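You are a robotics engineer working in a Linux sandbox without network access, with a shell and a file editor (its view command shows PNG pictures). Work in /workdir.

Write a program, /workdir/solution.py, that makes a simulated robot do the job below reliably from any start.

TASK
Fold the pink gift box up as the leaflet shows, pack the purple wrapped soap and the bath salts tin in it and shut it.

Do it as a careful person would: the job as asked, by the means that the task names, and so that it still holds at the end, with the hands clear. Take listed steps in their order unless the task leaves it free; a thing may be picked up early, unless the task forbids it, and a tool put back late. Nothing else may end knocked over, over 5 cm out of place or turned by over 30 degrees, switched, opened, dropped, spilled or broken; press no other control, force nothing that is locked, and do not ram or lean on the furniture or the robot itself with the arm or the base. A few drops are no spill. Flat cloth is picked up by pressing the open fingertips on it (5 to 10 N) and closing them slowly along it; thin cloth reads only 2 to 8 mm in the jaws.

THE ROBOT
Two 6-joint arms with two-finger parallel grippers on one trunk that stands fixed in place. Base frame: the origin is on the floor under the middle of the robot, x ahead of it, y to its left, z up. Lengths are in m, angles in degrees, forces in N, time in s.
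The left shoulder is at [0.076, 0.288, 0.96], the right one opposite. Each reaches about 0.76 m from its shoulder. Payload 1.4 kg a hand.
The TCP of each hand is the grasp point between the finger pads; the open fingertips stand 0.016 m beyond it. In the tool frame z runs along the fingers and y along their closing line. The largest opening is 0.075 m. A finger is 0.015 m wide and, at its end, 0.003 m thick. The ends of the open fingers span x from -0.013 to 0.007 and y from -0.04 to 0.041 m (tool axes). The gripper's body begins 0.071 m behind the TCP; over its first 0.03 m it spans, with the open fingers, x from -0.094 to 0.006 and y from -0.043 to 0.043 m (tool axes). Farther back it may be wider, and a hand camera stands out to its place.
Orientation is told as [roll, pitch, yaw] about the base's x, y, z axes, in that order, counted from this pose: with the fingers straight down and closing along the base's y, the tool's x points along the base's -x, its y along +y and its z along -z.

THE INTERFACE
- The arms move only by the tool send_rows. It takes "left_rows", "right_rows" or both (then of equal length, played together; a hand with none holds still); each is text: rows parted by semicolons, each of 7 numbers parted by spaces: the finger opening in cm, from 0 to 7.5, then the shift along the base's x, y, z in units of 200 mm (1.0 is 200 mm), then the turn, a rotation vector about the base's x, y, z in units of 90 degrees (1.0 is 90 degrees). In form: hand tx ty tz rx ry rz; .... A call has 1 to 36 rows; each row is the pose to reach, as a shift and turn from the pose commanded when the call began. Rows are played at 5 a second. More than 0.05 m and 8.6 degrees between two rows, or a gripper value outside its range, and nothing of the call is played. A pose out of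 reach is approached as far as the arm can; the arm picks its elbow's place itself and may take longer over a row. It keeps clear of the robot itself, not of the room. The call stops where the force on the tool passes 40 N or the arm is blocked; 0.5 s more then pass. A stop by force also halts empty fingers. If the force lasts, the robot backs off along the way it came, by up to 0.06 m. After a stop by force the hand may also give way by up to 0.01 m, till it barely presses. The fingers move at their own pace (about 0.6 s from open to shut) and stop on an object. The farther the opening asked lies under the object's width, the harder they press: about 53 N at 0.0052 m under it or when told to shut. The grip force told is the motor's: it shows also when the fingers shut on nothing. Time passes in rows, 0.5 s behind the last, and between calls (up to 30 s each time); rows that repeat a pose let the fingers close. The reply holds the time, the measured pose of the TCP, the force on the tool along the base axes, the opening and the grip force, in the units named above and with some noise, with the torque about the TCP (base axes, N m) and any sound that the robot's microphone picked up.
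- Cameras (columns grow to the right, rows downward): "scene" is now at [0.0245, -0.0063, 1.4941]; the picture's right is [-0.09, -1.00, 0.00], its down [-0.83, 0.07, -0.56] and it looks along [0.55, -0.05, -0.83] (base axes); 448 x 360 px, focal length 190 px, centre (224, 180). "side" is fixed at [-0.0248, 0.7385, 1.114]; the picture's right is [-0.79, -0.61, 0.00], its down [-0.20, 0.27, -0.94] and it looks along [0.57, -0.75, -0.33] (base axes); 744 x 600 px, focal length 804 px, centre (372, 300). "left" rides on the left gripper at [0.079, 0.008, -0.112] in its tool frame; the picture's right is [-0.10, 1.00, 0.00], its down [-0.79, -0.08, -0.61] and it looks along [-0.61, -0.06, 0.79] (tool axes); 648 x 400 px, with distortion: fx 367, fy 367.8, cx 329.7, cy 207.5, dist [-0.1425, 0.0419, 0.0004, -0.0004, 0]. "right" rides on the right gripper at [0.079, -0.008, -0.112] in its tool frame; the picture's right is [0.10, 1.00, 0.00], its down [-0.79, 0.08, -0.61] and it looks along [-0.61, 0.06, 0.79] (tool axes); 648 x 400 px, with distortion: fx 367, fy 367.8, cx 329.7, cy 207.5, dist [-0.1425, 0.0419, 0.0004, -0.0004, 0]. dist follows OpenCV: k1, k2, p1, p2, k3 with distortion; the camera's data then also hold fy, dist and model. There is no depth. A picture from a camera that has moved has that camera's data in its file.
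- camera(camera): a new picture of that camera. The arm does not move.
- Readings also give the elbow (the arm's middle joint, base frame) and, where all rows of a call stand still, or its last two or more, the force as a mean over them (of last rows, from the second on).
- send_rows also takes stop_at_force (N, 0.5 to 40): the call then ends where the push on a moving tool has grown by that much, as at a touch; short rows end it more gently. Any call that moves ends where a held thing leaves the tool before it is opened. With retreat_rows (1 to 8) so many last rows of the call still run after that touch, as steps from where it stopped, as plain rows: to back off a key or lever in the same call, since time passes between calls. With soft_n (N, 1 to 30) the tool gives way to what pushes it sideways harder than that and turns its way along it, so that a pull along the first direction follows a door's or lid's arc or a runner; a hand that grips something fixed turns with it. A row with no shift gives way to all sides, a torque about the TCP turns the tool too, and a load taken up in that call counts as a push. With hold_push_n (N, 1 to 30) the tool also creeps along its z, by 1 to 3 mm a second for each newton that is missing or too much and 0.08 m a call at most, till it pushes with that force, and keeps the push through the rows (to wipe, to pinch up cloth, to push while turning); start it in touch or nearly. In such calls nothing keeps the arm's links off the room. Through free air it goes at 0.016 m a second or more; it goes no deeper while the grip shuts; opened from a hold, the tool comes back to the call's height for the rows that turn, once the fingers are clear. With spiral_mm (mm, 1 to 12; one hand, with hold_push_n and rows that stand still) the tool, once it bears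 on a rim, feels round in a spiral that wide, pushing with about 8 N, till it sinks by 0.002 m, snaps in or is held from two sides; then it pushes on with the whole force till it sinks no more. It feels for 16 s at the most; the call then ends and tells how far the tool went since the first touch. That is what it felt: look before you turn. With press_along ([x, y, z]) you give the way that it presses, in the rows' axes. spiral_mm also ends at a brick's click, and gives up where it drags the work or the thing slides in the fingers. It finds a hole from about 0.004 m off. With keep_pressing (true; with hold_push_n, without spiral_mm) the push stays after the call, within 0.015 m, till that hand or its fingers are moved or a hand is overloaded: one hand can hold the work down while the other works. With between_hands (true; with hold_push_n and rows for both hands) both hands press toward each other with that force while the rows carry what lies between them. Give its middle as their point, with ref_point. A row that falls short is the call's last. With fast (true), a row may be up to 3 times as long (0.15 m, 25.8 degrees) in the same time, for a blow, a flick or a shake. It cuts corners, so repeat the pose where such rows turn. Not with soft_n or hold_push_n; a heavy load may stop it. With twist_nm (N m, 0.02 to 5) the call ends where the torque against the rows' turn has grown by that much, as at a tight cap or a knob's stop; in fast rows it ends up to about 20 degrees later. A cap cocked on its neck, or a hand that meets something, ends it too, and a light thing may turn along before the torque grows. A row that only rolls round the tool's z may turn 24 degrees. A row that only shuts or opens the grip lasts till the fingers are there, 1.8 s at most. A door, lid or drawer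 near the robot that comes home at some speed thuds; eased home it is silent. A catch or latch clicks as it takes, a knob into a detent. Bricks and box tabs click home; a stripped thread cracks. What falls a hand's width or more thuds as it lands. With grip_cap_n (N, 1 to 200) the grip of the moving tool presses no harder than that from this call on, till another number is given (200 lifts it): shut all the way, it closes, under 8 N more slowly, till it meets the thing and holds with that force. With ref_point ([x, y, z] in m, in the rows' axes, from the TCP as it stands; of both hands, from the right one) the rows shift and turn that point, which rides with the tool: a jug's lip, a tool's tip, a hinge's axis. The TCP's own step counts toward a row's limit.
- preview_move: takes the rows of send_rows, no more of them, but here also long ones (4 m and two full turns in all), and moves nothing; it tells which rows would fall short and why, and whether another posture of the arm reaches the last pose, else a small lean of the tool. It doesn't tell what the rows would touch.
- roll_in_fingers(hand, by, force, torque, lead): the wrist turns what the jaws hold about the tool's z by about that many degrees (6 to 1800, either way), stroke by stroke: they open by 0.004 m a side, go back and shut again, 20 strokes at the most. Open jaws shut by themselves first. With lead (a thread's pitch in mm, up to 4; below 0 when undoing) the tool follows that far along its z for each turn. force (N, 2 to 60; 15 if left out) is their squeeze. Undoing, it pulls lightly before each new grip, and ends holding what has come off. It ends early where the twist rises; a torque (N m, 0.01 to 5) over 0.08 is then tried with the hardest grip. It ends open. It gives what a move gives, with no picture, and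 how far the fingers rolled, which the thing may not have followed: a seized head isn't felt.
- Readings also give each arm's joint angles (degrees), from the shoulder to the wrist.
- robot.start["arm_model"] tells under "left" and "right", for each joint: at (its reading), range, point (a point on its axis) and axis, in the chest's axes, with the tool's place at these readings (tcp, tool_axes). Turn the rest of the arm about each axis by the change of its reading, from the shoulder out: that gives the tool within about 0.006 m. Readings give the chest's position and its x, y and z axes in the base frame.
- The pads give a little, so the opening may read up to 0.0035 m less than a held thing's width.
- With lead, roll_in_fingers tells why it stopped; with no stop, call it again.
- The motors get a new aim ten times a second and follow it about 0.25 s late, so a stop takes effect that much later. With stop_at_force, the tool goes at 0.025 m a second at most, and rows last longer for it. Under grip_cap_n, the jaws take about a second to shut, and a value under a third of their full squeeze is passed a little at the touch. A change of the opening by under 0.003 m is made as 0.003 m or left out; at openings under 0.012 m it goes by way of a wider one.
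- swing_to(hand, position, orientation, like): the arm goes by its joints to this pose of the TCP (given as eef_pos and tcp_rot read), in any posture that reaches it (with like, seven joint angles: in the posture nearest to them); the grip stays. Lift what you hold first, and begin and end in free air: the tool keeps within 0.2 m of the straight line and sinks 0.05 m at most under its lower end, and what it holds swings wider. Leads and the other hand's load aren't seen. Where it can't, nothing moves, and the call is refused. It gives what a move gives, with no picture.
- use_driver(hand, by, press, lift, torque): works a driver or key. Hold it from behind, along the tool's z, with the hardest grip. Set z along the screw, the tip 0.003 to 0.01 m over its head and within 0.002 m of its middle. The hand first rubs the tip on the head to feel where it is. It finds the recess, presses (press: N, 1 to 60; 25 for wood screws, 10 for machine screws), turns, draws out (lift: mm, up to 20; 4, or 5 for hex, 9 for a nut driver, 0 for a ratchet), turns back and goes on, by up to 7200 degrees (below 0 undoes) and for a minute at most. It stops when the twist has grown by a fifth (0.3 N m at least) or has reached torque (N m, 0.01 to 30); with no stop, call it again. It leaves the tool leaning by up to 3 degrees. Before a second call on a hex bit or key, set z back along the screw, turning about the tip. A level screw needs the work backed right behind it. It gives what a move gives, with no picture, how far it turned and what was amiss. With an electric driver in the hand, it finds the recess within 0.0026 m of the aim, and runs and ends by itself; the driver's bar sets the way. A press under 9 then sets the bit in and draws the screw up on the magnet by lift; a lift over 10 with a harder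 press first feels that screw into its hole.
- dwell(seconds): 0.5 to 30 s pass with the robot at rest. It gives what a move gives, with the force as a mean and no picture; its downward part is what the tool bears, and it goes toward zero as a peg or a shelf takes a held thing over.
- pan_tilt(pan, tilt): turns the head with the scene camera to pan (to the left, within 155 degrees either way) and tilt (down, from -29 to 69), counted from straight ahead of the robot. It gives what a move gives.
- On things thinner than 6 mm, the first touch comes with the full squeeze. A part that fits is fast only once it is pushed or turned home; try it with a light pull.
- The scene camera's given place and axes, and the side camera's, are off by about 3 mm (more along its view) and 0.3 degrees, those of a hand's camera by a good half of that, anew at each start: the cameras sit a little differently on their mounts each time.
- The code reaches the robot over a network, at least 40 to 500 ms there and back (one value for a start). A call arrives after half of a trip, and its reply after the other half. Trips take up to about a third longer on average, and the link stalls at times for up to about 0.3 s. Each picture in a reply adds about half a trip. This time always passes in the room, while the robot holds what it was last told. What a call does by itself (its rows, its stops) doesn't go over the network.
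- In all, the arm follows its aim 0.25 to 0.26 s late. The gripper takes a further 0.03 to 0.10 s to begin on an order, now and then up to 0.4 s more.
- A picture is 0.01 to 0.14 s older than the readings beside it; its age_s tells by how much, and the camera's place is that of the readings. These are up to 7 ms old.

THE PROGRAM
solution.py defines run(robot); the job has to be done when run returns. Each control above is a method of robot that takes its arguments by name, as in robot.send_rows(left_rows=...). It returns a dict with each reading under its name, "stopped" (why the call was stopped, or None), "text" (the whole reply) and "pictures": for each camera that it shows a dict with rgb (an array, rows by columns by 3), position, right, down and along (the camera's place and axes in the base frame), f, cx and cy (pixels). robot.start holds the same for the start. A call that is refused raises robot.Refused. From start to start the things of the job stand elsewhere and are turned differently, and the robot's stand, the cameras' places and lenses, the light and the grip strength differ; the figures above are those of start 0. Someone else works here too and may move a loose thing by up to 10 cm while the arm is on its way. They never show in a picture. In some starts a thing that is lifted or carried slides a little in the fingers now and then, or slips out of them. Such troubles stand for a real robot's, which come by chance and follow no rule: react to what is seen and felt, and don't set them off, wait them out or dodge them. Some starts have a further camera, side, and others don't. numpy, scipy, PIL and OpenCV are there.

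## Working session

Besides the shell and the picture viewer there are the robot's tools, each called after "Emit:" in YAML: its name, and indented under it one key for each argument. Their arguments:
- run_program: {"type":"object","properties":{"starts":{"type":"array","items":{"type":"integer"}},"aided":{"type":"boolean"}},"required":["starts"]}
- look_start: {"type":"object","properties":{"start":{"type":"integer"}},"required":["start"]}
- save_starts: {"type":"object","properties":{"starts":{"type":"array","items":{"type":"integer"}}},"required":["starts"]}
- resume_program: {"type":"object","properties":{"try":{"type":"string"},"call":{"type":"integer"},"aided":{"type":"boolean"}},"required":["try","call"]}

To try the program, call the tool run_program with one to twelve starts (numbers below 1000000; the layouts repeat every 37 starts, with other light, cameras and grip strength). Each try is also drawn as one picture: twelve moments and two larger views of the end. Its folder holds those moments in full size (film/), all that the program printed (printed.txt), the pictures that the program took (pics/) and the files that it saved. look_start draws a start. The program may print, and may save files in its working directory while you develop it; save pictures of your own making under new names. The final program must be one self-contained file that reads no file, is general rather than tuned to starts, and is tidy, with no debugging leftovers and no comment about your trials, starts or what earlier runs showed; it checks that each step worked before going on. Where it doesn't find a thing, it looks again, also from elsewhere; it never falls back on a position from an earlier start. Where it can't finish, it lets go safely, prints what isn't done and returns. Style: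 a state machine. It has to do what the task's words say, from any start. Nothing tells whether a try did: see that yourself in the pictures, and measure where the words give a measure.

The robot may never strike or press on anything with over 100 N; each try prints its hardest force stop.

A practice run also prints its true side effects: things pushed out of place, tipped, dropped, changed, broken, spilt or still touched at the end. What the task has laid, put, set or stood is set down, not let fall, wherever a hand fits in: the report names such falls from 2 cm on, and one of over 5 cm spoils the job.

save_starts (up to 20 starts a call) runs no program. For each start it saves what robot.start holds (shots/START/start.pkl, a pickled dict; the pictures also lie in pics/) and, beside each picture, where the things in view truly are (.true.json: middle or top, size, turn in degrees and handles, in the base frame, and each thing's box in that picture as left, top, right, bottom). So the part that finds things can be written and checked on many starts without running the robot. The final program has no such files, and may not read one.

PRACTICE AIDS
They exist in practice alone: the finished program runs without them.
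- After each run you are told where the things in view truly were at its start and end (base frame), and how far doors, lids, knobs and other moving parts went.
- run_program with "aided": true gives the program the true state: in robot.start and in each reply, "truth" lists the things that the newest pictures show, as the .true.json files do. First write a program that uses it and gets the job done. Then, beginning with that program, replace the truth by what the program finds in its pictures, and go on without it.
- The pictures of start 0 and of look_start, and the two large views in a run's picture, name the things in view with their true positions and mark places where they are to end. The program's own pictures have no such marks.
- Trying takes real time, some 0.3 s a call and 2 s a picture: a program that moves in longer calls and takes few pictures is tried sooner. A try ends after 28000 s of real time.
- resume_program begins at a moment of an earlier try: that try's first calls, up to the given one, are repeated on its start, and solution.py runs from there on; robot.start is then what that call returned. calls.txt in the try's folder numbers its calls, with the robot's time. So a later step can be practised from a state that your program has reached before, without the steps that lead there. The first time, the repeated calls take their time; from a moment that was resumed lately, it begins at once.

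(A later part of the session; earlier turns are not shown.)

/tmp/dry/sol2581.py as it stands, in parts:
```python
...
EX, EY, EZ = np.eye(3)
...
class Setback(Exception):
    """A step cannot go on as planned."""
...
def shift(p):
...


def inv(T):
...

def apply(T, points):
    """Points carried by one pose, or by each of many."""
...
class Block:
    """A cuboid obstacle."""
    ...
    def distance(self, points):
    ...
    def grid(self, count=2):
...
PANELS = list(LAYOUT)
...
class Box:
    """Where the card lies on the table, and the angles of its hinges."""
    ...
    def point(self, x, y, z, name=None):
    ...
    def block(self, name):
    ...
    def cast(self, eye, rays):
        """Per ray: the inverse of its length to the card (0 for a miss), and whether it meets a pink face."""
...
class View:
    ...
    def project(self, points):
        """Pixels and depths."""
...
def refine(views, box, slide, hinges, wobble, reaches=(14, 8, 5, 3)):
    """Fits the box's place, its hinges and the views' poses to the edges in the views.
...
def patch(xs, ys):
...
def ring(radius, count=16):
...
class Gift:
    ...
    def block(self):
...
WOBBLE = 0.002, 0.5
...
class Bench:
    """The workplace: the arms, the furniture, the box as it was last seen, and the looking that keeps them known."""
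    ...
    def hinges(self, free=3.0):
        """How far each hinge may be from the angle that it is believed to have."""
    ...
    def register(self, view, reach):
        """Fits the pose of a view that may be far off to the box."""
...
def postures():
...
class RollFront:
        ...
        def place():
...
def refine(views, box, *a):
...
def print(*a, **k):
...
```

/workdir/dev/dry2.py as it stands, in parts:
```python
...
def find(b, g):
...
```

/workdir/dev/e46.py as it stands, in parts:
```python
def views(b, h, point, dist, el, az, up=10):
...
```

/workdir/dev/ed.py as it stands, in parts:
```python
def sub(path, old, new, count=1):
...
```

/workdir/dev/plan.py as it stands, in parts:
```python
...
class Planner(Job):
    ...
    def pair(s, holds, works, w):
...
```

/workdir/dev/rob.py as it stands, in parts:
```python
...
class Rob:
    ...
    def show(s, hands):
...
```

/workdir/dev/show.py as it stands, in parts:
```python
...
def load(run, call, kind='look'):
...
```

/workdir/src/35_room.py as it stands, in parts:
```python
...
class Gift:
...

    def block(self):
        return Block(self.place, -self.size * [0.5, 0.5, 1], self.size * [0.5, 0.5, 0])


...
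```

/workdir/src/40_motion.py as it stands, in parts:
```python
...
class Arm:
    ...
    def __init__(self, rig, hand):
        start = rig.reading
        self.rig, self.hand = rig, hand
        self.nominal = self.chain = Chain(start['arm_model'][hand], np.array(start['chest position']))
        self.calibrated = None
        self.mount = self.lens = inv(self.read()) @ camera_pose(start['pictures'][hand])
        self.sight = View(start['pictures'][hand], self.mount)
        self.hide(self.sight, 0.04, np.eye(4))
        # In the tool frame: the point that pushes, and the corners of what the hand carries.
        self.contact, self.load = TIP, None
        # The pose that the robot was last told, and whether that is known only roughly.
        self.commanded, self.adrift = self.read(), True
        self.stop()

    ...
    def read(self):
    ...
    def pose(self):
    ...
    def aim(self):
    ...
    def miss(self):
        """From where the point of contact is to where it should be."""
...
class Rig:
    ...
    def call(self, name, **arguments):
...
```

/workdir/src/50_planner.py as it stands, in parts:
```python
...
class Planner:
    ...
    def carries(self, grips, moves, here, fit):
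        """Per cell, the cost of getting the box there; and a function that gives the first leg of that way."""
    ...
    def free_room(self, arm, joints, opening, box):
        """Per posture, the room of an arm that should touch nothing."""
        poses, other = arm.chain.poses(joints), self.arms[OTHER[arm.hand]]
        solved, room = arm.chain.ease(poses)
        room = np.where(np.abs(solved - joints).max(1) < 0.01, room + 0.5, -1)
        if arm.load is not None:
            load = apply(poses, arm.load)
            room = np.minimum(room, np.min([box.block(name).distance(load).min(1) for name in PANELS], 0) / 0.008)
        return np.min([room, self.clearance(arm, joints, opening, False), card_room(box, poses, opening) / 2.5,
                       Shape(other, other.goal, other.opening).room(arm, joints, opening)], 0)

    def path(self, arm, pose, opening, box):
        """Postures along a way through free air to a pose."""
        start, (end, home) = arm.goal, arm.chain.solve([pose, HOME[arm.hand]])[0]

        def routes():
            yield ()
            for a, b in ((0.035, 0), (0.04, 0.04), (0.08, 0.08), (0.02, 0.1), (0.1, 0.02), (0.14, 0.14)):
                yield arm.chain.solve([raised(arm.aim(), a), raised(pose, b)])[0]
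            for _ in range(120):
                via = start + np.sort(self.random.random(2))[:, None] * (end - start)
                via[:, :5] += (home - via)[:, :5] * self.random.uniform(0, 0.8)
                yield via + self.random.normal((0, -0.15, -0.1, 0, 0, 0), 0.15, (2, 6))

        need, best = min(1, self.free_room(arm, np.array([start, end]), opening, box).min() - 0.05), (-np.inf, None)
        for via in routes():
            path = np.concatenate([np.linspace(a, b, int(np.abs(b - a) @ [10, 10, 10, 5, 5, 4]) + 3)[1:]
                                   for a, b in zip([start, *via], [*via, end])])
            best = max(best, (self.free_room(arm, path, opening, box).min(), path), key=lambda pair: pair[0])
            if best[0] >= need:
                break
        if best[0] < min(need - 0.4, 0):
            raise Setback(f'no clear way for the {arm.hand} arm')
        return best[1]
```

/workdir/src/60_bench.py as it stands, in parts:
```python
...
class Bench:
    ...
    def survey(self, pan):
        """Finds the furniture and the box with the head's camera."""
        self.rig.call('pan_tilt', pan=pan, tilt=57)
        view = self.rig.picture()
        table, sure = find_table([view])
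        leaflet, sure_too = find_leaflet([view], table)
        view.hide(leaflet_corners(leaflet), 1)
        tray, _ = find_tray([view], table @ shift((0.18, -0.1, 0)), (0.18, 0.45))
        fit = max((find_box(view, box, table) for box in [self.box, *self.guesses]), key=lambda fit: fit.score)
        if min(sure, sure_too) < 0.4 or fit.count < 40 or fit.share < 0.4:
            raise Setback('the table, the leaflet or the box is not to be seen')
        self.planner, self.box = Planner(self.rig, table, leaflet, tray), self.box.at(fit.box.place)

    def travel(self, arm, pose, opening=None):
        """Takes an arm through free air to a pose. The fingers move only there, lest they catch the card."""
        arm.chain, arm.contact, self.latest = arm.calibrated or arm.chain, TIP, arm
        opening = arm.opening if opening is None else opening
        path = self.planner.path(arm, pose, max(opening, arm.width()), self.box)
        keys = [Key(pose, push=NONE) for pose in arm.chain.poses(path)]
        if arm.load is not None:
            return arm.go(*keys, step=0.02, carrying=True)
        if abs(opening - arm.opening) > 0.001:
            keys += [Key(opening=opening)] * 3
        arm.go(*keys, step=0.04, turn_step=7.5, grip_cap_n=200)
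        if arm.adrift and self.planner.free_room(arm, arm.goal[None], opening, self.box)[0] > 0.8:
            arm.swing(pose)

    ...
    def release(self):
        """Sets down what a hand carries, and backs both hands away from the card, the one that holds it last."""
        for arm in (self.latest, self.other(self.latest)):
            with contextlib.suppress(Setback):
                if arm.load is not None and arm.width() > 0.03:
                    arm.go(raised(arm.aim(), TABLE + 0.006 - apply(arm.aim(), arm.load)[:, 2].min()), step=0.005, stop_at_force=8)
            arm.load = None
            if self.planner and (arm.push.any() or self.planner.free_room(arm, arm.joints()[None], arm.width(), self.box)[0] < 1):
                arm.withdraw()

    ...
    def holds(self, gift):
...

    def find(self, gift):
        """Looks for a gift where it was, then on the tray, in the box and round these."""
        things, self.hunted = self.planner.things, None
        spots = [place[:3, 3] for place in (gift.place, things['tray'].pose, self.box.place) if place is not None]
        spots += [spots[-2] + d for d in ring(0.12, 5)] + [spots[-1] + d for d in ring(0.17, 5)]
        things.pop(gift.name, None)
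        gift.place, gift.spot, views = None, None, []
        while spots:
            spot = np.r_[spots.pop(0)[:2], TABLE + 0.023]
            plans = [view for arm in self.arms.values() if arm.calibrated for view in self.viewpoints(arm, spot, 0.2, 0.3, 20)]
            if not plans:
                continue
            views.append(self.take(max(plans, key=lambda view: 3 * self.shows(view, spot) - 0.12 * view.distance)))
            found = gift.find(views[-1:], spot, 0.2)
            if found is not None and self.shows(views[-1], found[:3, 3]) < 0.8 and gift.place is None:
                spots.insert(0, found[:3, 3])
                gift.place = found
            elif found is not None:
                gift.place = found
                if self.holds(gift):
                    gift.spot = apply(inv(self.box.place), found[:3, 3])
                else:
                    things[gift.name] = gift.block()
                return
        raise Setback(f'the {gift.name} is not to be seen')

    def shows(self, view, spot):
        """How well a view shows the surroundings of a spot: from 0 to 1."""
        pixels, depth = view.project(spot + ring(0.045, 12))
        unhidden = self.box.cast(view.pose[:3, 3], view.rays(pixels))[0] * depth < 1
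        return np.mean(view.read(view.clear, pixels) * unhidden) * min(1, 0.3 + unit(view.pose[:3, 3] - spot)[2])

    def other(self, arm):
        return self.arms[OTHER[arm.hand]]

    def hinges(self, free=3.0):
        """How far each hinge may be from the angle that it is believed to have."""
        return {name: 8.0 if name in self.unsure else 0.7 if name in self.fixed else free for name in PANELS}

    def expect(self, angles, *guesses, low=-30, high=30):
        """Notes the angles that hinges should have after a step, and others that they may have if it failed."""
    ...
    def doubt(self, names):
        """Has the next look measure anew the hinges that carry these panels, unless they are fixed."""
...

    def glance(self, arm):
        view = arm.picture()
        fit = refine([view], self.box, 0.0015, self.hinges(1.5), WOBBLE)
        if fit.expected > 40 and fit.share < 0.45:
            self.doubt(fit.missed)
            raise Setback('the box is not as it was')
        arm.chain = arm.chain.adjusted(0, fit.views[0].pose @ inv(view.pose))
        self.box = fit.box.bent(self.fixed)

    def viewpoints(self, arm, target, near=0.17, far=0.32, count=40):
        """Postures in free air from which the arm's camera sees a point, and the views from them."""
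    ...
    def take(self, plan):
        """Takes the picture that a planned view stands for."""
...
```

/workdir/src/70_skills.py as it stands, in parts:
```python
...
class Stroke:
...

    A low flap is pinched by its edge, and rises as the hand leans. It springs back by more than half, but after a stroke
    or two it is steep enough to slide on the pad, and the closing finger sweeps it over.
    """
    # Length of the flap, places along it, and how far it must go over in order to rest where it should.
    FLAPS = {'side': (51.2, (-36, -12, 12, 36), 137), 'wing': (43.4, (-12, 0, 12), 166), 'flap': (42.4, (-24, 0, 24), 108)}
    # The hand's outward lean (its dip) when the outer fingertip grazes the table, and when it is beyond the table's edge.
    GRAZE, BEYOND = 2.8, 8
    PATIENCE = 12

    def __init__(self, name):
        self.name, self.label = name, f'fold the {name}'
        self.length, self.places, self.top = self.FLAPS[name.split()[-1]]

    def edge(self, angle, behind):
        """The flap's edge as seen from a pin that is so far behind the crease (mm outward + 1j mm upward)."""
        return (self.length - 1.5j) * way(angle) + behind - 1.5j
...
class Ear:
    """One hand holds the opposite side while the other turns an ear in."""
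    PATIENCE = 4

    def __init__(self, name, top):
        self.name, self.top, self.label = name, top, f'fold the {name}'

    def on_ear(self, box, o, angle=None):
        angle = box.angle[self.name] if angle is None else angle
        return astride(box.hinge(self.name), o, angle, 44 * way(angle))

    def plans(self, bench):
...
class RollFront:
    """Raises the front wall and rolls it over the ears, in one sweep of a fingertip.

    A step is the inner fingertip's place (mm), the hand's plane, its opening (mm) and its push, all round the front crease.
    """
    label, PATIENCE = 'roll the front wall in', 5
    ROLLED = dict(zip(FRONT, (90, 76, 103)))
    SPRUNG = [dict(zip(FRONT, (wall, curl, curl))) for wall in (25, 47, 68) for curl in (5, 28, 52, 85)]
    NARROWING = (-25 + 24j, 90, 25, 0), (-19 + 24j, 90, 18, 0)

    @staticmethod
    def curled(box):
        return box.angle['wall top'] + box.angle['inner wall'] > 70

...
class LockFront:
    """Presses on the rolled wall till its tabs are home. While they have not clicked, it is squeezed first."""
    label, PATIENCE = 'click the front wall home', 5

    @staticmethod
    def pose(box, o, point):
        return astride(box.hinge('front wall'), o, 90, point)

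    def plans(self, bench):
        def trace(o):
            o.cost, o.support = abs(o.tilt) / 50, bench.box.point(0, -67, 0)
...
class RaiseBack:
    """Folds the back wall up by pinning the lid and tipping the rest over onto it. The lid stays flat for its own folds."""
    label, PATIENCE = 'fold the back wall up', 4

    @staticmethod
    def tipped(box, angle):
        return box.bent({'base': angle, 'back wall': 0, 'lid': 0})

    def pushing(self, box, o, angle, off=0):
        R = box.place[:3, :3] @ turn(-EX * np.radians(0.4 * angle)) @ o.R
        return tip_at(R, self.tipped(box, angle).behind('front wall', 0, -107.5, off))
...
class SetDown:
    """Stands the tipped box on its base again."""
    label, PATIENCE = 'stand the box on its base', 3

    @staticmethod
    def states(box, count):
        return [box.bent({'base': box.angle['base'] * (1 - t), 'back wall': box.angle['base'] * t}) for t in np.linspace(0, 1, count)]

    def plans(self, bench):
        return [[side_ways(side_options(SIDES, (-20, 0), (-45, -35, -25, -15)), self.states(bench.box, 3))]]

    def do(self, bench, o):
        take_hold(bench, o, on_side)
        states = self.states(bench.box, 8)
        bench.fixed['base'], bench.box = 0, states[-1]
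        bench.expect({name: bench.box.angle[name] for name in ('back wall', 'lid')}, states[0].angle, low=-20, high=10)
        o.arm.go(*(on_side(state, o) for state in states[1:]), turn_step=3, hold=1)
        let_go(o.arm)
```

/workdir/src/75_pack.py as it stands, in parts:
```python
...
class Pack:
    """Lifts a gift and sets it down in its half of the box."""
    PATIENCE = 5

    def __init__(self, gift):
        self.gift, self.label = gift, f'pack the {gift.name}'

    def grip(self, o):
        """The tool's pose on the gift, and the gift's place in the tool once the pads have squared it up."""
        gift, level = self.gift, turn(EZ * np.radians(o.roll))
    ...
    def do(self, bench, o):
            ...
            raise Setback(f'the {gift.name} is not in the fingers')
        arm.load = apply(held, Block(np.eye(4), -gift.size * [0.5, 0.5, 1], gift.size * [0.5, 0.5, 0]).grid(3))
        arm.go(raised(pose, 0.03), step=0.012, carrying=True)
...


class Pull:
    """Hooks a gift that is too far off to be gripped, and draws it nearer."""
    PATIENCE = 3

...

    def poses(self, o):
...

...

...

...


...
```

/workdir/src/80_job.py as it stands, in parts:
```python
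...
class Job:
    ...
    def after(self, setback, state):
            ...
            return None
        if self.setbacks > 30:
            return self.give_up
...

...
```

```bash
cd /workdir && cat dev/show.py | head -40; ls runs/096_start28 | grep -E "033[0-9]|040[0-9]" | tr '\n' ' '; python3 dev/show.py 096_start28 335:glance; grep -n "^\[33[0-9] " runs/096_start28/out.txt | cut -c1-220
```

```text
"""show.py RUN CALL kind : overlay of the fit on the views"""
exec(open('/workdir/dev/lib.py').read())
def load(run, call, kind='look'):
    d = pickle.load(open(glob.glob(f'/workdir/runs/{run}/v_{int(call):04d}_{kind}.pkl')[0], 'rb'))
    views = []
    for v in d['views']:
        u = View.__new__(View); u.pose, u.f, u.centre, u.size = v['pose'], v['f'], v['centre'], v['size']
        u.clear = cv2.imdecode(v['clear'], 0); u.rgb = np.ascontiguousarray(cv2.imdecode(v['jpg'], 1)[..., ::-1])
        r, g, b = u.colours(0.7); white, dark, purple = np.maximum(b - 205, 0), np.maximum(60 - r, 0), np.maximum(b - r - 20, 0)
        u.pink = np.clip(r + b - 2 * g + 0.8 * white - 0.5 * dark - 6 * purple, -25, 70); views.append(u)
    return d, views
if __name__ == '__main__':
    ims = []
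    for spec in sys.argv[2:]:
        call, _, kind = spec.partition(':')
        d, views = load(sys.argv[1], call, kind or 'look')
        for v, p in zip(views, d['fit'][2]): v.pose = p
        ims += [overlay(v, Box(*d['fit'][:2])) for v in views]
    sheet(ims, min(2, len(ims)), 1400 if len(ims) > 1 else 800)
my_0330_right.jpg my_0332_left.jpg my_0335_right.jpg my_0404_right.jpg my_0407_left.jpg state_0332.bin state_0404.bin v_0330_glance.pkl v_0332_look.pkl v_0335_glance.pkl v_0404_look.pkl v_0407_glance.pkl 327:[330 t997 c101]   glance n 0/58 share 0.00 score 2045 missed ['flap', 'lw'] view [ 0.  0.  0.  0.  0. -0.] box 0,0
328:[330 t997 c101] PRINT Setback: the box is not as it was
329:[332 t1002 c102]   explain 1 n 146/160 share 0.91 score 3185 missed [] | 468,217,722 yaw -159.7 fw=89 wt=86 iw=93 rs=89 rfe=90 rbe=91 ls=89 lfe=90 lbe=88
330:[332 t1002 c102] SEEN  468,217,721 yaw -159.7 fw=90 wt=86 iw=93 rs=89 rfe=90 rbe=91 ls=89 lfe=90 lbe=88
331:[332 t1002 c102] TRUE  468,217,722 yaw -159.0 tilt 0 fw=89 wt=89 iw=90 rs=90 rfe=90 rbe=88 ls=89 lfe=90 lbe=88
332:[332 t1002 c106] == WORK fold the back wall up left cost=0.17 | right cost=0.13
333:[335 t1012 c106]   glance n 15/59 share 0.25 score 2648 missed ['lw'] view [-0.1  0.4 -0.3  0.1  0.1  0.1] box 0,0
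334:[335 t1012 c106] PRINT Setback: the box is not as it was
335:[336 t1014 c106]   stopped: stopped in row 4 (right hand): the force on the tool passed its limit at 40 N (the reading
336:[336 t1014 c106] PRINT Setback: stopped in row 4 (right hand): the force on the tool passed its limit at 40 N (the readings are from after the stop)
```

View /workdir/view/a.png

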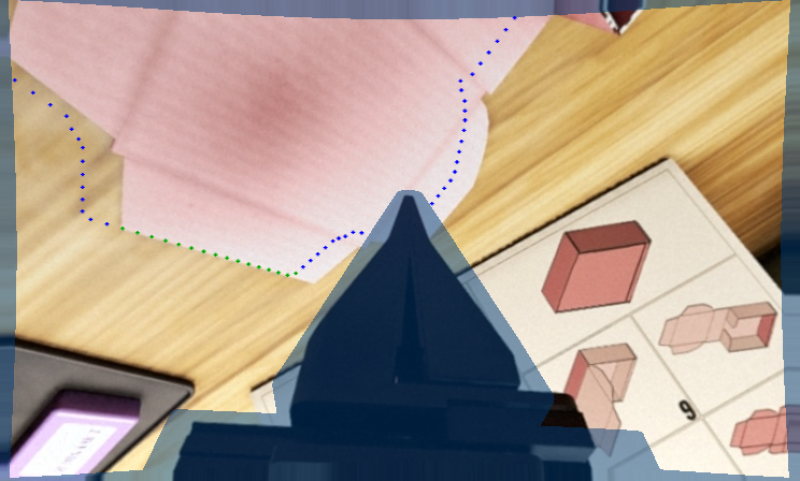

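```bash
cd /workdir && cat dev/lib.py | head -30 && cat > dev/g1.py <<'EOF'
import sys
sys.argv=['x']
src=open('/workdir/dev/show.py').read().split("if __name__")[0]
exec(src)
import re
for f in sorted(glob.glob('/workdir/runs/09[3-6]_*/out.txt')):
    run=f.split('/')[-2]
    for line in open(f):
        m=re.match(r'\[(\d+) .*glance n (\d+)/(\d+) share ([\d.]+)',line)
        if not m or float(m[4])>=0.62: continue
        try: d,views=load(run,m[1],'glance')
        except IndexError: continue
        b=Bench.__new__(Bench); b.box=Box(d['place'],d['angle']); b.fixed=d['fixed']; b.unsure=d['unsure']
        v=views[0]
        a=refine([v],b.box,0.0015,b.hinges(1.5),WOBBLE)
        w=refine([v],b.box,0.0015,b.hinges(1.5),(0.008,1.2),(40,28,18,10,5,3))
        r=b.register(v,0.02)
        tip=apply(v.pose,[0,0.02,0.15])
        def t(f): return f"{f.count}/{f.expected} {f.share:.2f} s{f.score:.0f} d {np.round((apply(f.views[0].pose@inv(v.pose),tip)-tip)*1000).astype(int)}"
        tr=d['truth'].get('pink gift box')
        print(run,m[1],'|',t(a),'|',t(w),'|',t(r),'| off',np.round((np.array(tr['centre'])-b.box.point(0,0,0,'base'))*1000)[:2].astype(int) if tr else '')
EOF
export OMP_NUM_THREADS=1 OPENBLAS_NUM_THREADS=1; python3 dev/g1.py
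```

```text
import glob, pickle, json, sys, time, os
for _f in sorted(glob.glob('/workdir/src/[1-8]*.py')): exec(compile(open(_f).read(), _f, 'exec'))
np.set_printoptions(precision=3, suppress=True, linewidth=200)
def fm(v): return ','.join(str(int(round(x))) for x in v)
def overlay(view, box=None, z=1, pts=None, base=None):
    im = (view.rgb[..., ::-1] if base is None else base).copy(); im[view.clear == 0] = im[view.clear == 0] // 2 + [60, 30, 0]
    im = cv2.resize(im, None, fx=z, fy=z, interpolation=cv2.INTER_CUBIC)
    if box is not None:
        e = view.edges(box); off, drop = view.steps(e, 1.5); ok = drop.max(1, initial=0) > 11
        for u, o in zip(e.pixel, ok): cv2.circle(im, tuple(int(x * 8) for x in (u + 0.5) * z - 0.5), 9, (0, 170, 0) if o else (255, 0, 0), -1, cv2.LINE_AA, 3)
    if pts is not None:
        for u in view.project(pts)[0]: cv2.circle(im, tuple(int(x * 8) for x in (u + 0.5) * z - 0.5), 9, (0, 0, 255), -1, cv2.LINE_AA, 3)
    return im
def sheet(ims, cols, width=1800, name='a'):
    w = width // cols; h = int(w * ims[0].shape[0] / ims[0].shape[1]); ims = [cv2.resize(i, (w, h), interpolation=cv2.INTER_AREA) for i in ims]
    while len(ims) % cols: ims.append(ims[0] * 0)
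    cv2.imwrite(f'/workdir/view/{name}.png', np.vstack([np.hstack(ims[i:i + cols]) for i in range(0, len(ims), cols)]))
def short(n): return n.replace('pink gift box ', '').replace('lid wing', 'wing').replace('lid flap', 'flap')
def angles(A): return ' '.join(f"{''.join(w[0] for w in k.split()) if ' ' in k else k}={v:.0f}" for k, v in A.items() if abs(v) > 1.5)
096_start13 129 | 29/65 0.45 s3862 d [1 1 1] | 46/70 0.66 s4290 d [-7  1 10] | 46/71 0.65 s4304 d [-10   5   9] | off [-3  2]
096_start15 145 | 27/82 0.33 s3090 d [0 0 1] | 57/75 0.76 s3489 d [-5 -1 -2] | 67/81 0.83 s3527 d [-6  0 -1] | off [ 7 -1]
096_start21 24 | 35/71 0.49 s4307 d [ 1  1 -1] | 37/72 0.51 s4316 d [ 1  2 -1] | 37/72 0.51 s4318 d [ 1  2 -1] | off [-1 -9]
096_start21 148 | 40/86 0.47 s3213 d [1 0 0] | 43/84 0.51 s3235 d [2 0 0] | 44/88 0.50 s3263 d [2 1 1] | off [-1 -4]
096_start21 587 | 0/62 0.00 s503 d [0 0 0] | 14/51 0.27 s1327 d [11 15  2] | 20/59 0.34 s1144 d [ 7 10 13] | off [ -2 -17]
096_start22 281 | 30/76 0.39 s2891 d [0 0 0] | 52/70 0.74 s3241 d [2 4 4] | 59/76 0.78 s3268 d [0 3 9] | off [ 6 -9]
096_start22 632 | 4/17 0.24 s1502 d [0 0 0] | 14/15 0.93 s1779 d [0 4 5] | 14/15 0.93 s1775 d [0 4 6] | off [  8 -10]
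096_start26 159 | 43/88 0.49 s3334 d [ 0  0 -1] | 45/87 0.52 s3326 d [-1  0 -1] | 52/75 0.69 s3497 d [-4  3  2] | off [2 1]
096_start28 217 | 37/75 0.49 s2511 d [0 1 0] | 37/74 0.50 s2516 d [1 3 0] | 37/73 0.51 s2510 d [ 0  2 -1] | off [ 2 -3]
096_start28 330 | 0/58 0.00 s2032 d [0 0 0] | 12/57 0.21 s2052 d [-2  5 -4] | 40/65 0.62 s2816 d [-16 -15 -22] | off [1 1]
096_start28 335 | 15/59 0.25 s2620 d [ 0  1 -1] | 66/73 0.90 s3433 d [-12  -5  -5] | 65/73 0.89 s3427 d [-14  -5  -5] | off [0 0]
096_start28 407 | 21/81 0.26 s2680 d [ 0 -1 -1] | 76/92 0.83 s3792 d [ 4 -6  0] | 78/92 0.85 s3798 d [ 4 -7  0] | off [-2  3]
096_start28 566 | 21/40 0.53 s1795 d [1 0 1] | 25/41 0.61 s1825 d [1 3 2] | 25/43 0.58 s1822 d [1 4 1] | off [2 2]
096_start3 156 | 32/68 0.47 s2722 d [0 1 1] | 46/70 0.66 s2993 d [-4  4  0] | 58/69 0.84 s3035 d [-5  4  2] | off [16  3]
096_start3 717 | 46/79 0.58 s3736 d [-2 -1  0] | 47/73 0.64 s3703 d [-2 -3 -1] | 50/72 0.69 s3696 d [ 1 -4 -8] | off [11  4]
096_start3 813 | 36/67 0.54 s2975 d [ 1 -1 -1] | 34/67 0.51 s2968 d [ 1 -2 -1] | 30/67 0.45 s3032 d [5 2 6] | off [9 4]
096_start3 851 | 44/73 0.60 s2877 d [-1  0  0] | 72/85 0.85 s3014 d [-4  1 -2] | 72/85 0.85 s3015 d [-5  1 -2] | off [11  4]
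096_start8 230 | 33/57 0.58 s2209 d [-1  1  0] | 61/62 0.98 s2576 d [5 2 2] | 62/63 0.98 s2565 d [5 3 2] | off [-3 -2]
```

```bash
cd /workdir && cat dev/ed.py && cat > /tmp/e1.py <<'EOF'
exec(open('/workdir/dev/ed.py').read())
# glance
sub('60', """        if fit.expected > 40 and fit.share < 0.45:
            self.doubt(fit.missed)
            raise Setback('the box is not as it was')
""", """        if fit.share < 0.65:
            wider = refine([view], self.box, 0.0015, self.hinges(1.5), (0.01, 1.5), (40, 28, 18, 10, 5, 3))
            fit = wider if wider.share > 0.65 and wider.count > 30 else fit
        arm.misses = arm.misses + 1 if fit.expected > 40 and fit.share < 0.45 else 0
        if arm.misses:
            if arm.misses % 2 == 0:
                arm.calibrated = None
            self.doubt(fit.missed)
            raise Setback('the box is not as it was')
""")
sub('60', """    def glance(self, arm):
""", """    def glance(self, arm):
        \"\"\"An arm that twice running fails to see the box where it should is calibrated anew.\"\"\"
""")
sub('40', "        self.calibrated = None\n", "        self.calibrated, self.misses = None, 0\n")
sub('40', "the point that pushes, and the corners of what the hand carries.", "the point that pushes, and the block that the hand carries.")
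# load
sub('50', """            load = apply(poses, arm.load)
            room = np.minimum(room, np.min([box.block(name).distance(load).min(1) for name in PANELS], 0) / 0.008)
""", """            points, rim = apply(poses, arm.load.grid(3)), (box.rim - poses[:, None, :3, 3]) @ poses[:, :3, :3]
            gaps = [block.distance(points).min(1) for block in (*map(box.block, PANELS), *self.things.values())]
            room = np.minimum(room, np.min([arm.load.distance(rim).min(1), *gaps], 0) / 0.008)
""")
sub('50', """        need, best = min(1, self.free_room(arm, np.array([start, end]), opening, box).min() - 0.05), (-np.inf, None)
        for via in routes():
            path = np.concatenate([np.linspace(a, b, int(np.abs(b - a) @ [10, 10, 10, 5, 5, 4]) + 3)[1:]
                                   for a, b in zip([start, *via], [*via, end])])
            best = max(best, (self.free_room(arm, path, opening, box).min(), path), key=lambda pair: pair[0])
            if best[0] >= need:
                break
""", """        def postures(via, fineness):
            return np.concatenate([np.linspace(a, b, fineness * (int(np.abs(b - a) @ [10, 10, 10, 5, 5, 4]) + 2) + 1)[1:]
                                   for a, b in zip([start, *via], [*via, end])])

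        need, best = min(1, self.free_room(arm, np.array([start, end]), opening, box).min() - 0.05), (-np.inf, None)
        for via in routes():
            for fineness in (1, 4):
                room = self.free_room(arm, postures(via, fineness), opening, box).min()
                if room <= best[0]:
                    break
            else:
                best = room, postures(via, 1)
            if best[0] >= need:
                break
""")
sub('60', "apply(arm.aim(), arm.load)[:, 2].min()", "apply(arm.aim(), arm.load.grid())[:, 2].min()")
sub('75', "arm.load = apply(held, Block(np.eye(4), -gift.size * [0.5, 0.5, 1], gift.size * [0.5, 0.5, 0]).grid(3))", "arm.load = gift.block(held)")
sub('35', """    def block(self):
        return Block(self.place, """, """    def block(self, place):
        return Block(place, """)
# travel
sub('60', """        if arm.adrift and self.planner""", """        if (arm.adrift or np.linalg.norm(arm.miss()) > 0.015) and self.planner""")
# find
s=open('/workdir/src/60_bench.py').read()
a=s.index("    def find(self, gift):"); b=s.index("    def other(self, arm):")
s=s[:a]+'''    def find(self, gift):
        """Looks for a gift, each time from where the likeliest of the places not yet seen show best."""
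        def near(place, spread):
            return np.exp(-np.sum((spots - place[:3, 3])[:, :2] ** 2, 1) / (2 * spread ** 2)) * (0.03 / spread) ** 2

        things, self.hunted = self.planner.things, None
        things.pop(gift.name, None)
        spots = apply(self.planner.edge, patch(np.arange(0.02, 0.48, 0.025), np.arange(-0.6, 0.6, 0.025))) + 0.023 * EZ
        odds = near(things['tray'].pose, 0.045) + 0.2 * near(things['tray'].pose, 0.12) + 0.1 * near(self.box.place, 0.15)
        if gift.place is not None:
            odds += 5 * near(gift.place, 0.015) + near(gift.place, 0.06) + near(self.box.place, 0.04)
        gift.place = gift.spot = None
        for _ in range(16):
            spot, likely = spots[odds.argmax()], np.argsort(-odds)[:60]
            plans = [view for arm in self.arms.values() if arm.calibrated for view in self.viewpoints(arm, spot, 0.2, 0.34, 20)]
            if not plans:
                odds *= 1 - 0.4 * near(shift(spot), 0.03)
                continue
            view = self.take(max(plans, key=lambda view: 3 * np.average(self.shows(view, spots[likely]), weights=odds[likely])
                                 - 0.12 * view.distance))
            odds *= 1 - 0.9 * self.shows(view, spots)
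            found = gift.find([view], spot, 0.25)
            if found is not None and gift.place is None and self.shows(view, found[None, :3, 3])[0] < 0.5:
                gift.place, odds = found, odds + 5 * odds.max() * near(found, 0.015)
            elif found is not None:
                gift.place = found
                if self.holds(gift):
                    gift.spot = apply(inv(self.box.place), found[:3, 3])
                else:
                    things[gift.name] = gift.block(found)
                return
        gift.place = None
        raise Setback(f'the {gift.name} is not to be seen')

    def shows(self, view, spots):
        """How well a view would show a gift at each of these spots: from 0 to 1."""
        pixels, depth = view.project(spots[:, None] + ring(0.04, 10))
        unhidden = self.box.cast(view.pose[:3, 3], view.rays(pixels.reshape(-1, 2)))[0].reshape(depth.shape) * depth < 1
        rays = view.pose[:3, 3] - spots
        steep = np.clip(0.3 + rays[:, 2] / np.linalg.norm(rays, axis=1), 0, 1)
        return np.mean(view.read(view.clear, pixels) * unhidden * (depth > 0.05), 1) ** 3 * steep

'''+s[b:]
open('/workdir/src/60_bench.py','w').write(s)
# collapse
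sub('60', """        self.rig.call('pan_tilt', pan=pan, tilt=57)
""", """        if self.box.angle['base'] > 20 and not self.guesses:
            self.expect({name: self.box.angle[name] for name in ('base', 'back wall', 'lid')}, {'base': 0, 'back wall': 45})
        self.rig.call('pan_tilt', pan=pan, tilt=57)
""")
for f,o,n in (('70',"PATIENCE = 12","PATIENCE = 14"),('70',"    PATIENCE = 4\n","    PATIENCE = 6\n"),('70',"wall in', 5","wall in', 7"),('70',"home', 5","home', 7"),
  ('70',"wall up', 4","wall up', 7"),('70',"base', 3","base', 5"),('75',"PATIENCE = 5","PATIENCE = 7"),('75',"PATIENCE = 3","PATIENCE = 5"),('75',"lid', 6","lid', 8"),('80',"setbacks > 30","setbacks > 40")): sub(f,o,n)
EOF
python3 /tmp/e1.py && grep -n "\.block(" src/*.py | grep -v "box.block" ; grep -n "load" dev/dry2.py | head; wc -l dev/dry2.py
```

```text
def sub(path, old, new, count=1):
    path = path if '/' in path else __import__('glob').glob(f'/workdir/src/{path}*')[0]
    s = open(path).read()
    assert s.count(old) >= 1, (path, old)
    open(path, 'w').write(s.replace(old, new, count))
src/60_bench.py:114:                    things[gift.name] = gift.block(found)
src/75_pack.py:77:        arm.load = gift.block(held)
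6:LAY = pickle.load(open('/workdir/dev/layouts.pkl', 'rb'))
66:    f = Fake(pickle.load(open(f'/workdir/shots/{K}/start.pkl', 'rb')))
72 dev/dry2.py
```

```bash
cd /workdir && cat dev/dry2.py
```

```text
"""Dry run: perfect robot, perfect eyes. dry2.py layouts..."""
import sys, os, glob, pickle, json
text = '\n\n'.join(open(f).read().strip('\n') + '\n' for f in sorted(glob.glob('/workdir/src/[1-9]*.py'))).replace('#CONFIG#', "CONFIG = dict(pics=0, save=0, moves=0)")
os.makedirs('/tmp/dry', exist_ok=True); open('/tmp/dry/sol%d.py' % os.getpid(), 'w').write(text)
exec(compile(text, '/tmp/dry/sol%d.py' % os.getpid(), 'exec'))
LAY = pickle.load(open('/workdir/dev/layouts.pkl', 'rb'))
class Fake:
    class Refused(Exception): pass
    def __init__(s, start):
        s.start = dict(start); s.st = {k: v for k, v in start.items() if k not in ('pictures',)}; s.pics = start['pictures']
        s.T = {h: frame(from_rpy(start[h + '_tcp_rot']), start[h + '_eef_pos']) for h in HANDS}; s.rows = 0; s.held = 0
    def put(s, h, T):
        s.T[h] = T; s.st[h + '_eef_pos'] = T[:3, 3].tolist(); s.st[h + '_tcp_rot'] = to_rpy(T[:3, :3]).tolist()
    def reply(s, t=0): s.st['time'] += t + 0.8; return {**s.st, 'stopped': None, 'text': 'heard: click' if isinstance(DEV.job and DEV.job.skill, LockFront) and t == 0.6000000000000001 * 0 + s.mark else ''}
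    mark = -1
    def send_rows(s, left_rows=None, right_rows=None, **k):
        for h, rows in (('left', left_rows), ('right', right_rows)):
            if not rows: continue
            A = s.T[h]; n = len(rows.split(';')); assert n <= 36
            for r in rows.split(';'):
                v = np.array(r.split(), float); T = frame(turn(v[4:] * np.pi / 2) @ A[:3, :3], A[:3, 3] + v[1:4] * 0.2); d = gap(T, s.T[h])
                assert np.linalg.norm(d[:3]) <= 0.05 and np.degrees(np.linalg.norm(d[3:])) <= 8.6 and 0 <= v[0] <= 7.5, ('row', h, d, v)
                s.put(h, T); s.st[h + '_grip_width'] = v[0] / 100; s.rows += 1
                if k.get('grip_cap_n') in (15, 40) and isinstance(DEV.job.skill, Pack): s.held = DEV.job.skill.gift.size[1]
                if k.get('grip_cap_n') == 200: s.held = 0
                if k.get('grip_cap_n') == 10 and isinstance(DEV.job.skill, Stroke) and DEV.job.bench.box.angle[DEV.job.skill.name] < 25: v[0] += 0.7 + (DEV.job.bench.box.angle[DEV.job.skill.name] > 20) * 1.4
                s.st[h + '_grip_width'] = max(s.held, v[0] / 100)
        return s.reply(n * 0.2)
    def swing_to(s, hand, position, orientation, **k): s.put(hand, frame(from_rpy(orientation), position)); return s.reply(2)
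    def dwell(s, seconds): return s.reply(seconds)
    def pan_tilt(s, **k): return s.reply()
def survey(b, pan):
    t = L['truth']['pink gift box']; g = [L['truth'].get(x.name) for x in b.gifts]
    tray = L['tray'] if K not in (1, 21) else lying(*(np.array(g[0]['centre'][:2]) + g[1]['centre'][:2]) / 2, g[0]['yaw'] + 90, TABLE)
    b.planner, b.box = Planner(b.rig, L['table'], L['leaflet'] if K != 26 else L['table'] @ shift((0.38, 0, 0)), tray), b.box.at(lying(*t['centre'][:2], t['yaw']))
def look(b):
    if isinstance(DEV.job.skill, LockFront): b.rig.clicks = 2
    if 'noisy' in sys.argv and DEV.calls > 3:
        p, old = b.box.place, getattr(DEV, 'old', b.box.place); flat = max(b.box.angle[s] for s in SIDES) < 60
        xy = p[:2, 3] + (old[:2, 3] - p[:2, 3]) * RNG.uniform(0, 0.4) * flat + RNG.normal(0, 0.003, 2)
        b.box = b.box.at(lying(*xy, heading(p) + RNG.normal(0, 1.5)))
        b.box = b.box.bent({n: b.box.angle[n] + RNG.normal(-2, 3) for n in b.unsure if n not in FRONT and b.box.angle[n] > 5 and not isinstance(DEV.job.skill, Shut)})
    DEV.old = b.box.place
    b.box = b.box.bent(b.fixed); b.unsure, b.guesses = {}, []; P('SEEN', est_box(b.box))
    plans = [v for a in b.arms.values() if a.calibrated for v in b.viewpoints(a, b.box.rim.mean(0), count=10)]
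    if not plans: P('NO VIEW')
    else: b.take(min(plans, key=lambda v: v.distance))
def calibrate(b, arm): arm.calibrated = arm.chain
def gfind(g, views, near, reach):
    if g.place is not None: return g.place
    if g.name in TRUE: return TRUE[g.name]
    t = L['truth'][g.name]; return lying(*t['centre'][:2], t['yaw'], TABLE + 0.003 + g.size[2])
_find = Bench.find
def find(b, g):
    if g.place is not None: TRUE[g.name] = g.place
    if isinstance(DEV.job.skill, Pull) and b.hunted: TRUE[g.name] = shift(-unit(g.place[:3, 3] * [1, 1, 0]) * 0.05) @ g.place
    _find(b, g)
def picture(arm): return Bench.view_from(arm, arm.goal)
Bench.survey, Bench.look, Bench.calibrate, Bench.glance, Gift.find, Arm.picture, Bench.find = survey, look, calibrate, lambda b, a: None, gfind, picture, find
NOTE = lambda *a: None
Arm.miss = lambda a: NONE
Stroke.felt = lambda s, box, o: (-1.6, o.behind - 0.01 * (DEV.calls % 2))
_print = lambda *a, **k: __builtins__.print(*a, **k) if 'file' in k else None
for K in map(int, [a for a in sys.argv[1:] if a.isdigit()]):
    L = LAY[K]; os.makedirs(f'/tmp/dry/{K}', exist_ok=True); os.chdir(f'/tmp/dry/{K}'); DEV.out = None; DEV.calls = 0; DEV.job = None; TRUE = {}; RNG = np.random.default_rng(K + int(os.environ.get('SEED', 0)))
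    f = Fake(pickle.load(open(f'/workdir/shots/{K}/start.pkl', 'rb')))
    if 'prof' in sys.argv:
        import cProfile, pstats; cProfile.run('run(f)', '/tmp/dry/prof'); pstats.Stats('/tmp/dry/prof').sort_stats('cumtime').print_stats(35)
    else: run(f)
    lines = open('out.txt').read().splitlines()
    __builtins__.print(K, f"edge {L['table'][0, 3]:.2f} yaw {L['truth']['pink gift box']['yaw']:.0f}", lines[-1].split(']')[0][:40], 'carries', sum('CARRY' in l for l in lines), 'works', sum('WORK' in l for l in lines),
                       [l.split('PRINT ')[1][:60] for l in lines if 'PRINT' in l][-4:], 'CRASH' * any('CRASH' in l for l in lines), flush=True)
```

```bash
cd /workdir && export OMP_NUM_THREADS=1 OPENBLAS_NUM_THREADS=1; (python3 dev/dry2.py noisy 21 26 & python3 dev/dry2.py noisy 22 8; wait) 2>&1 | tail -20
```

```text
22 edge 0.26 yaw 29 [410 t1497 c187 carries 13 works 26 ['The box is folded, packed and shut.'] 
21 edge 0.21 yaw 160 [405 t1498 c260 carries 10 works 29 ['The box is folded, packed and shut.'] 
26 edge 0.31 yaw 148 [402 t1515 c146 carries 10 works 29 ['The box is folded, packed and shut.'] 
8 edge 0.21 yaw 175 [405 t1511 c209 carries 10 works 30 ['The box is folded, packed and shut.'] 
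```

```bash
cd /workdir && cat dev/build.py && python3 dev/build.py moves=2 && df -h . | tail -1 && du -sh runs
```

```text
"""build.py [final] [key=value ...] [state=run/state_N.bin]"""
import sys, glob, base64, ast
final = 'final' in sys.argv[1:]
text = '\n\n'.join(open(f).read().strip('\n') + '\n' for f in sorted(glob.glob('/workdir/src/[1-8]*.py')))
if not final:
    cfg, extra = {}, ''
    for a in sys.argv[1:]:
        k, v = a.split('=', 1)
        if k == 'state':
            r, n = v.split(':'); v = base64.b64encode(open(glob.glob(f'/workdir/runs/{r}*/state_{int(n):04d}.bin')[0], 'rb').read()).decode()
        elif k == 'until': v = v.split(',')
        elif k == 'extra': extra = open(f'/workdir/dev/{v}.py').read()
        elif k != "patch": v = eval(v)
        cfg[k] = v
    text += open('/workdir/src/90_dev.py').read().replace('#CONFIG#', f'CONFIG = {cfg!r}') + extra
compile(text, 'solution.py', 'exec'); open('/workdir/solution.py', 'w').write(text); print(len(text.splitlines()), 'lines')
2502 lines
/dev/vda        252G  3.9G   78G   5% /
2.1G	runs
```

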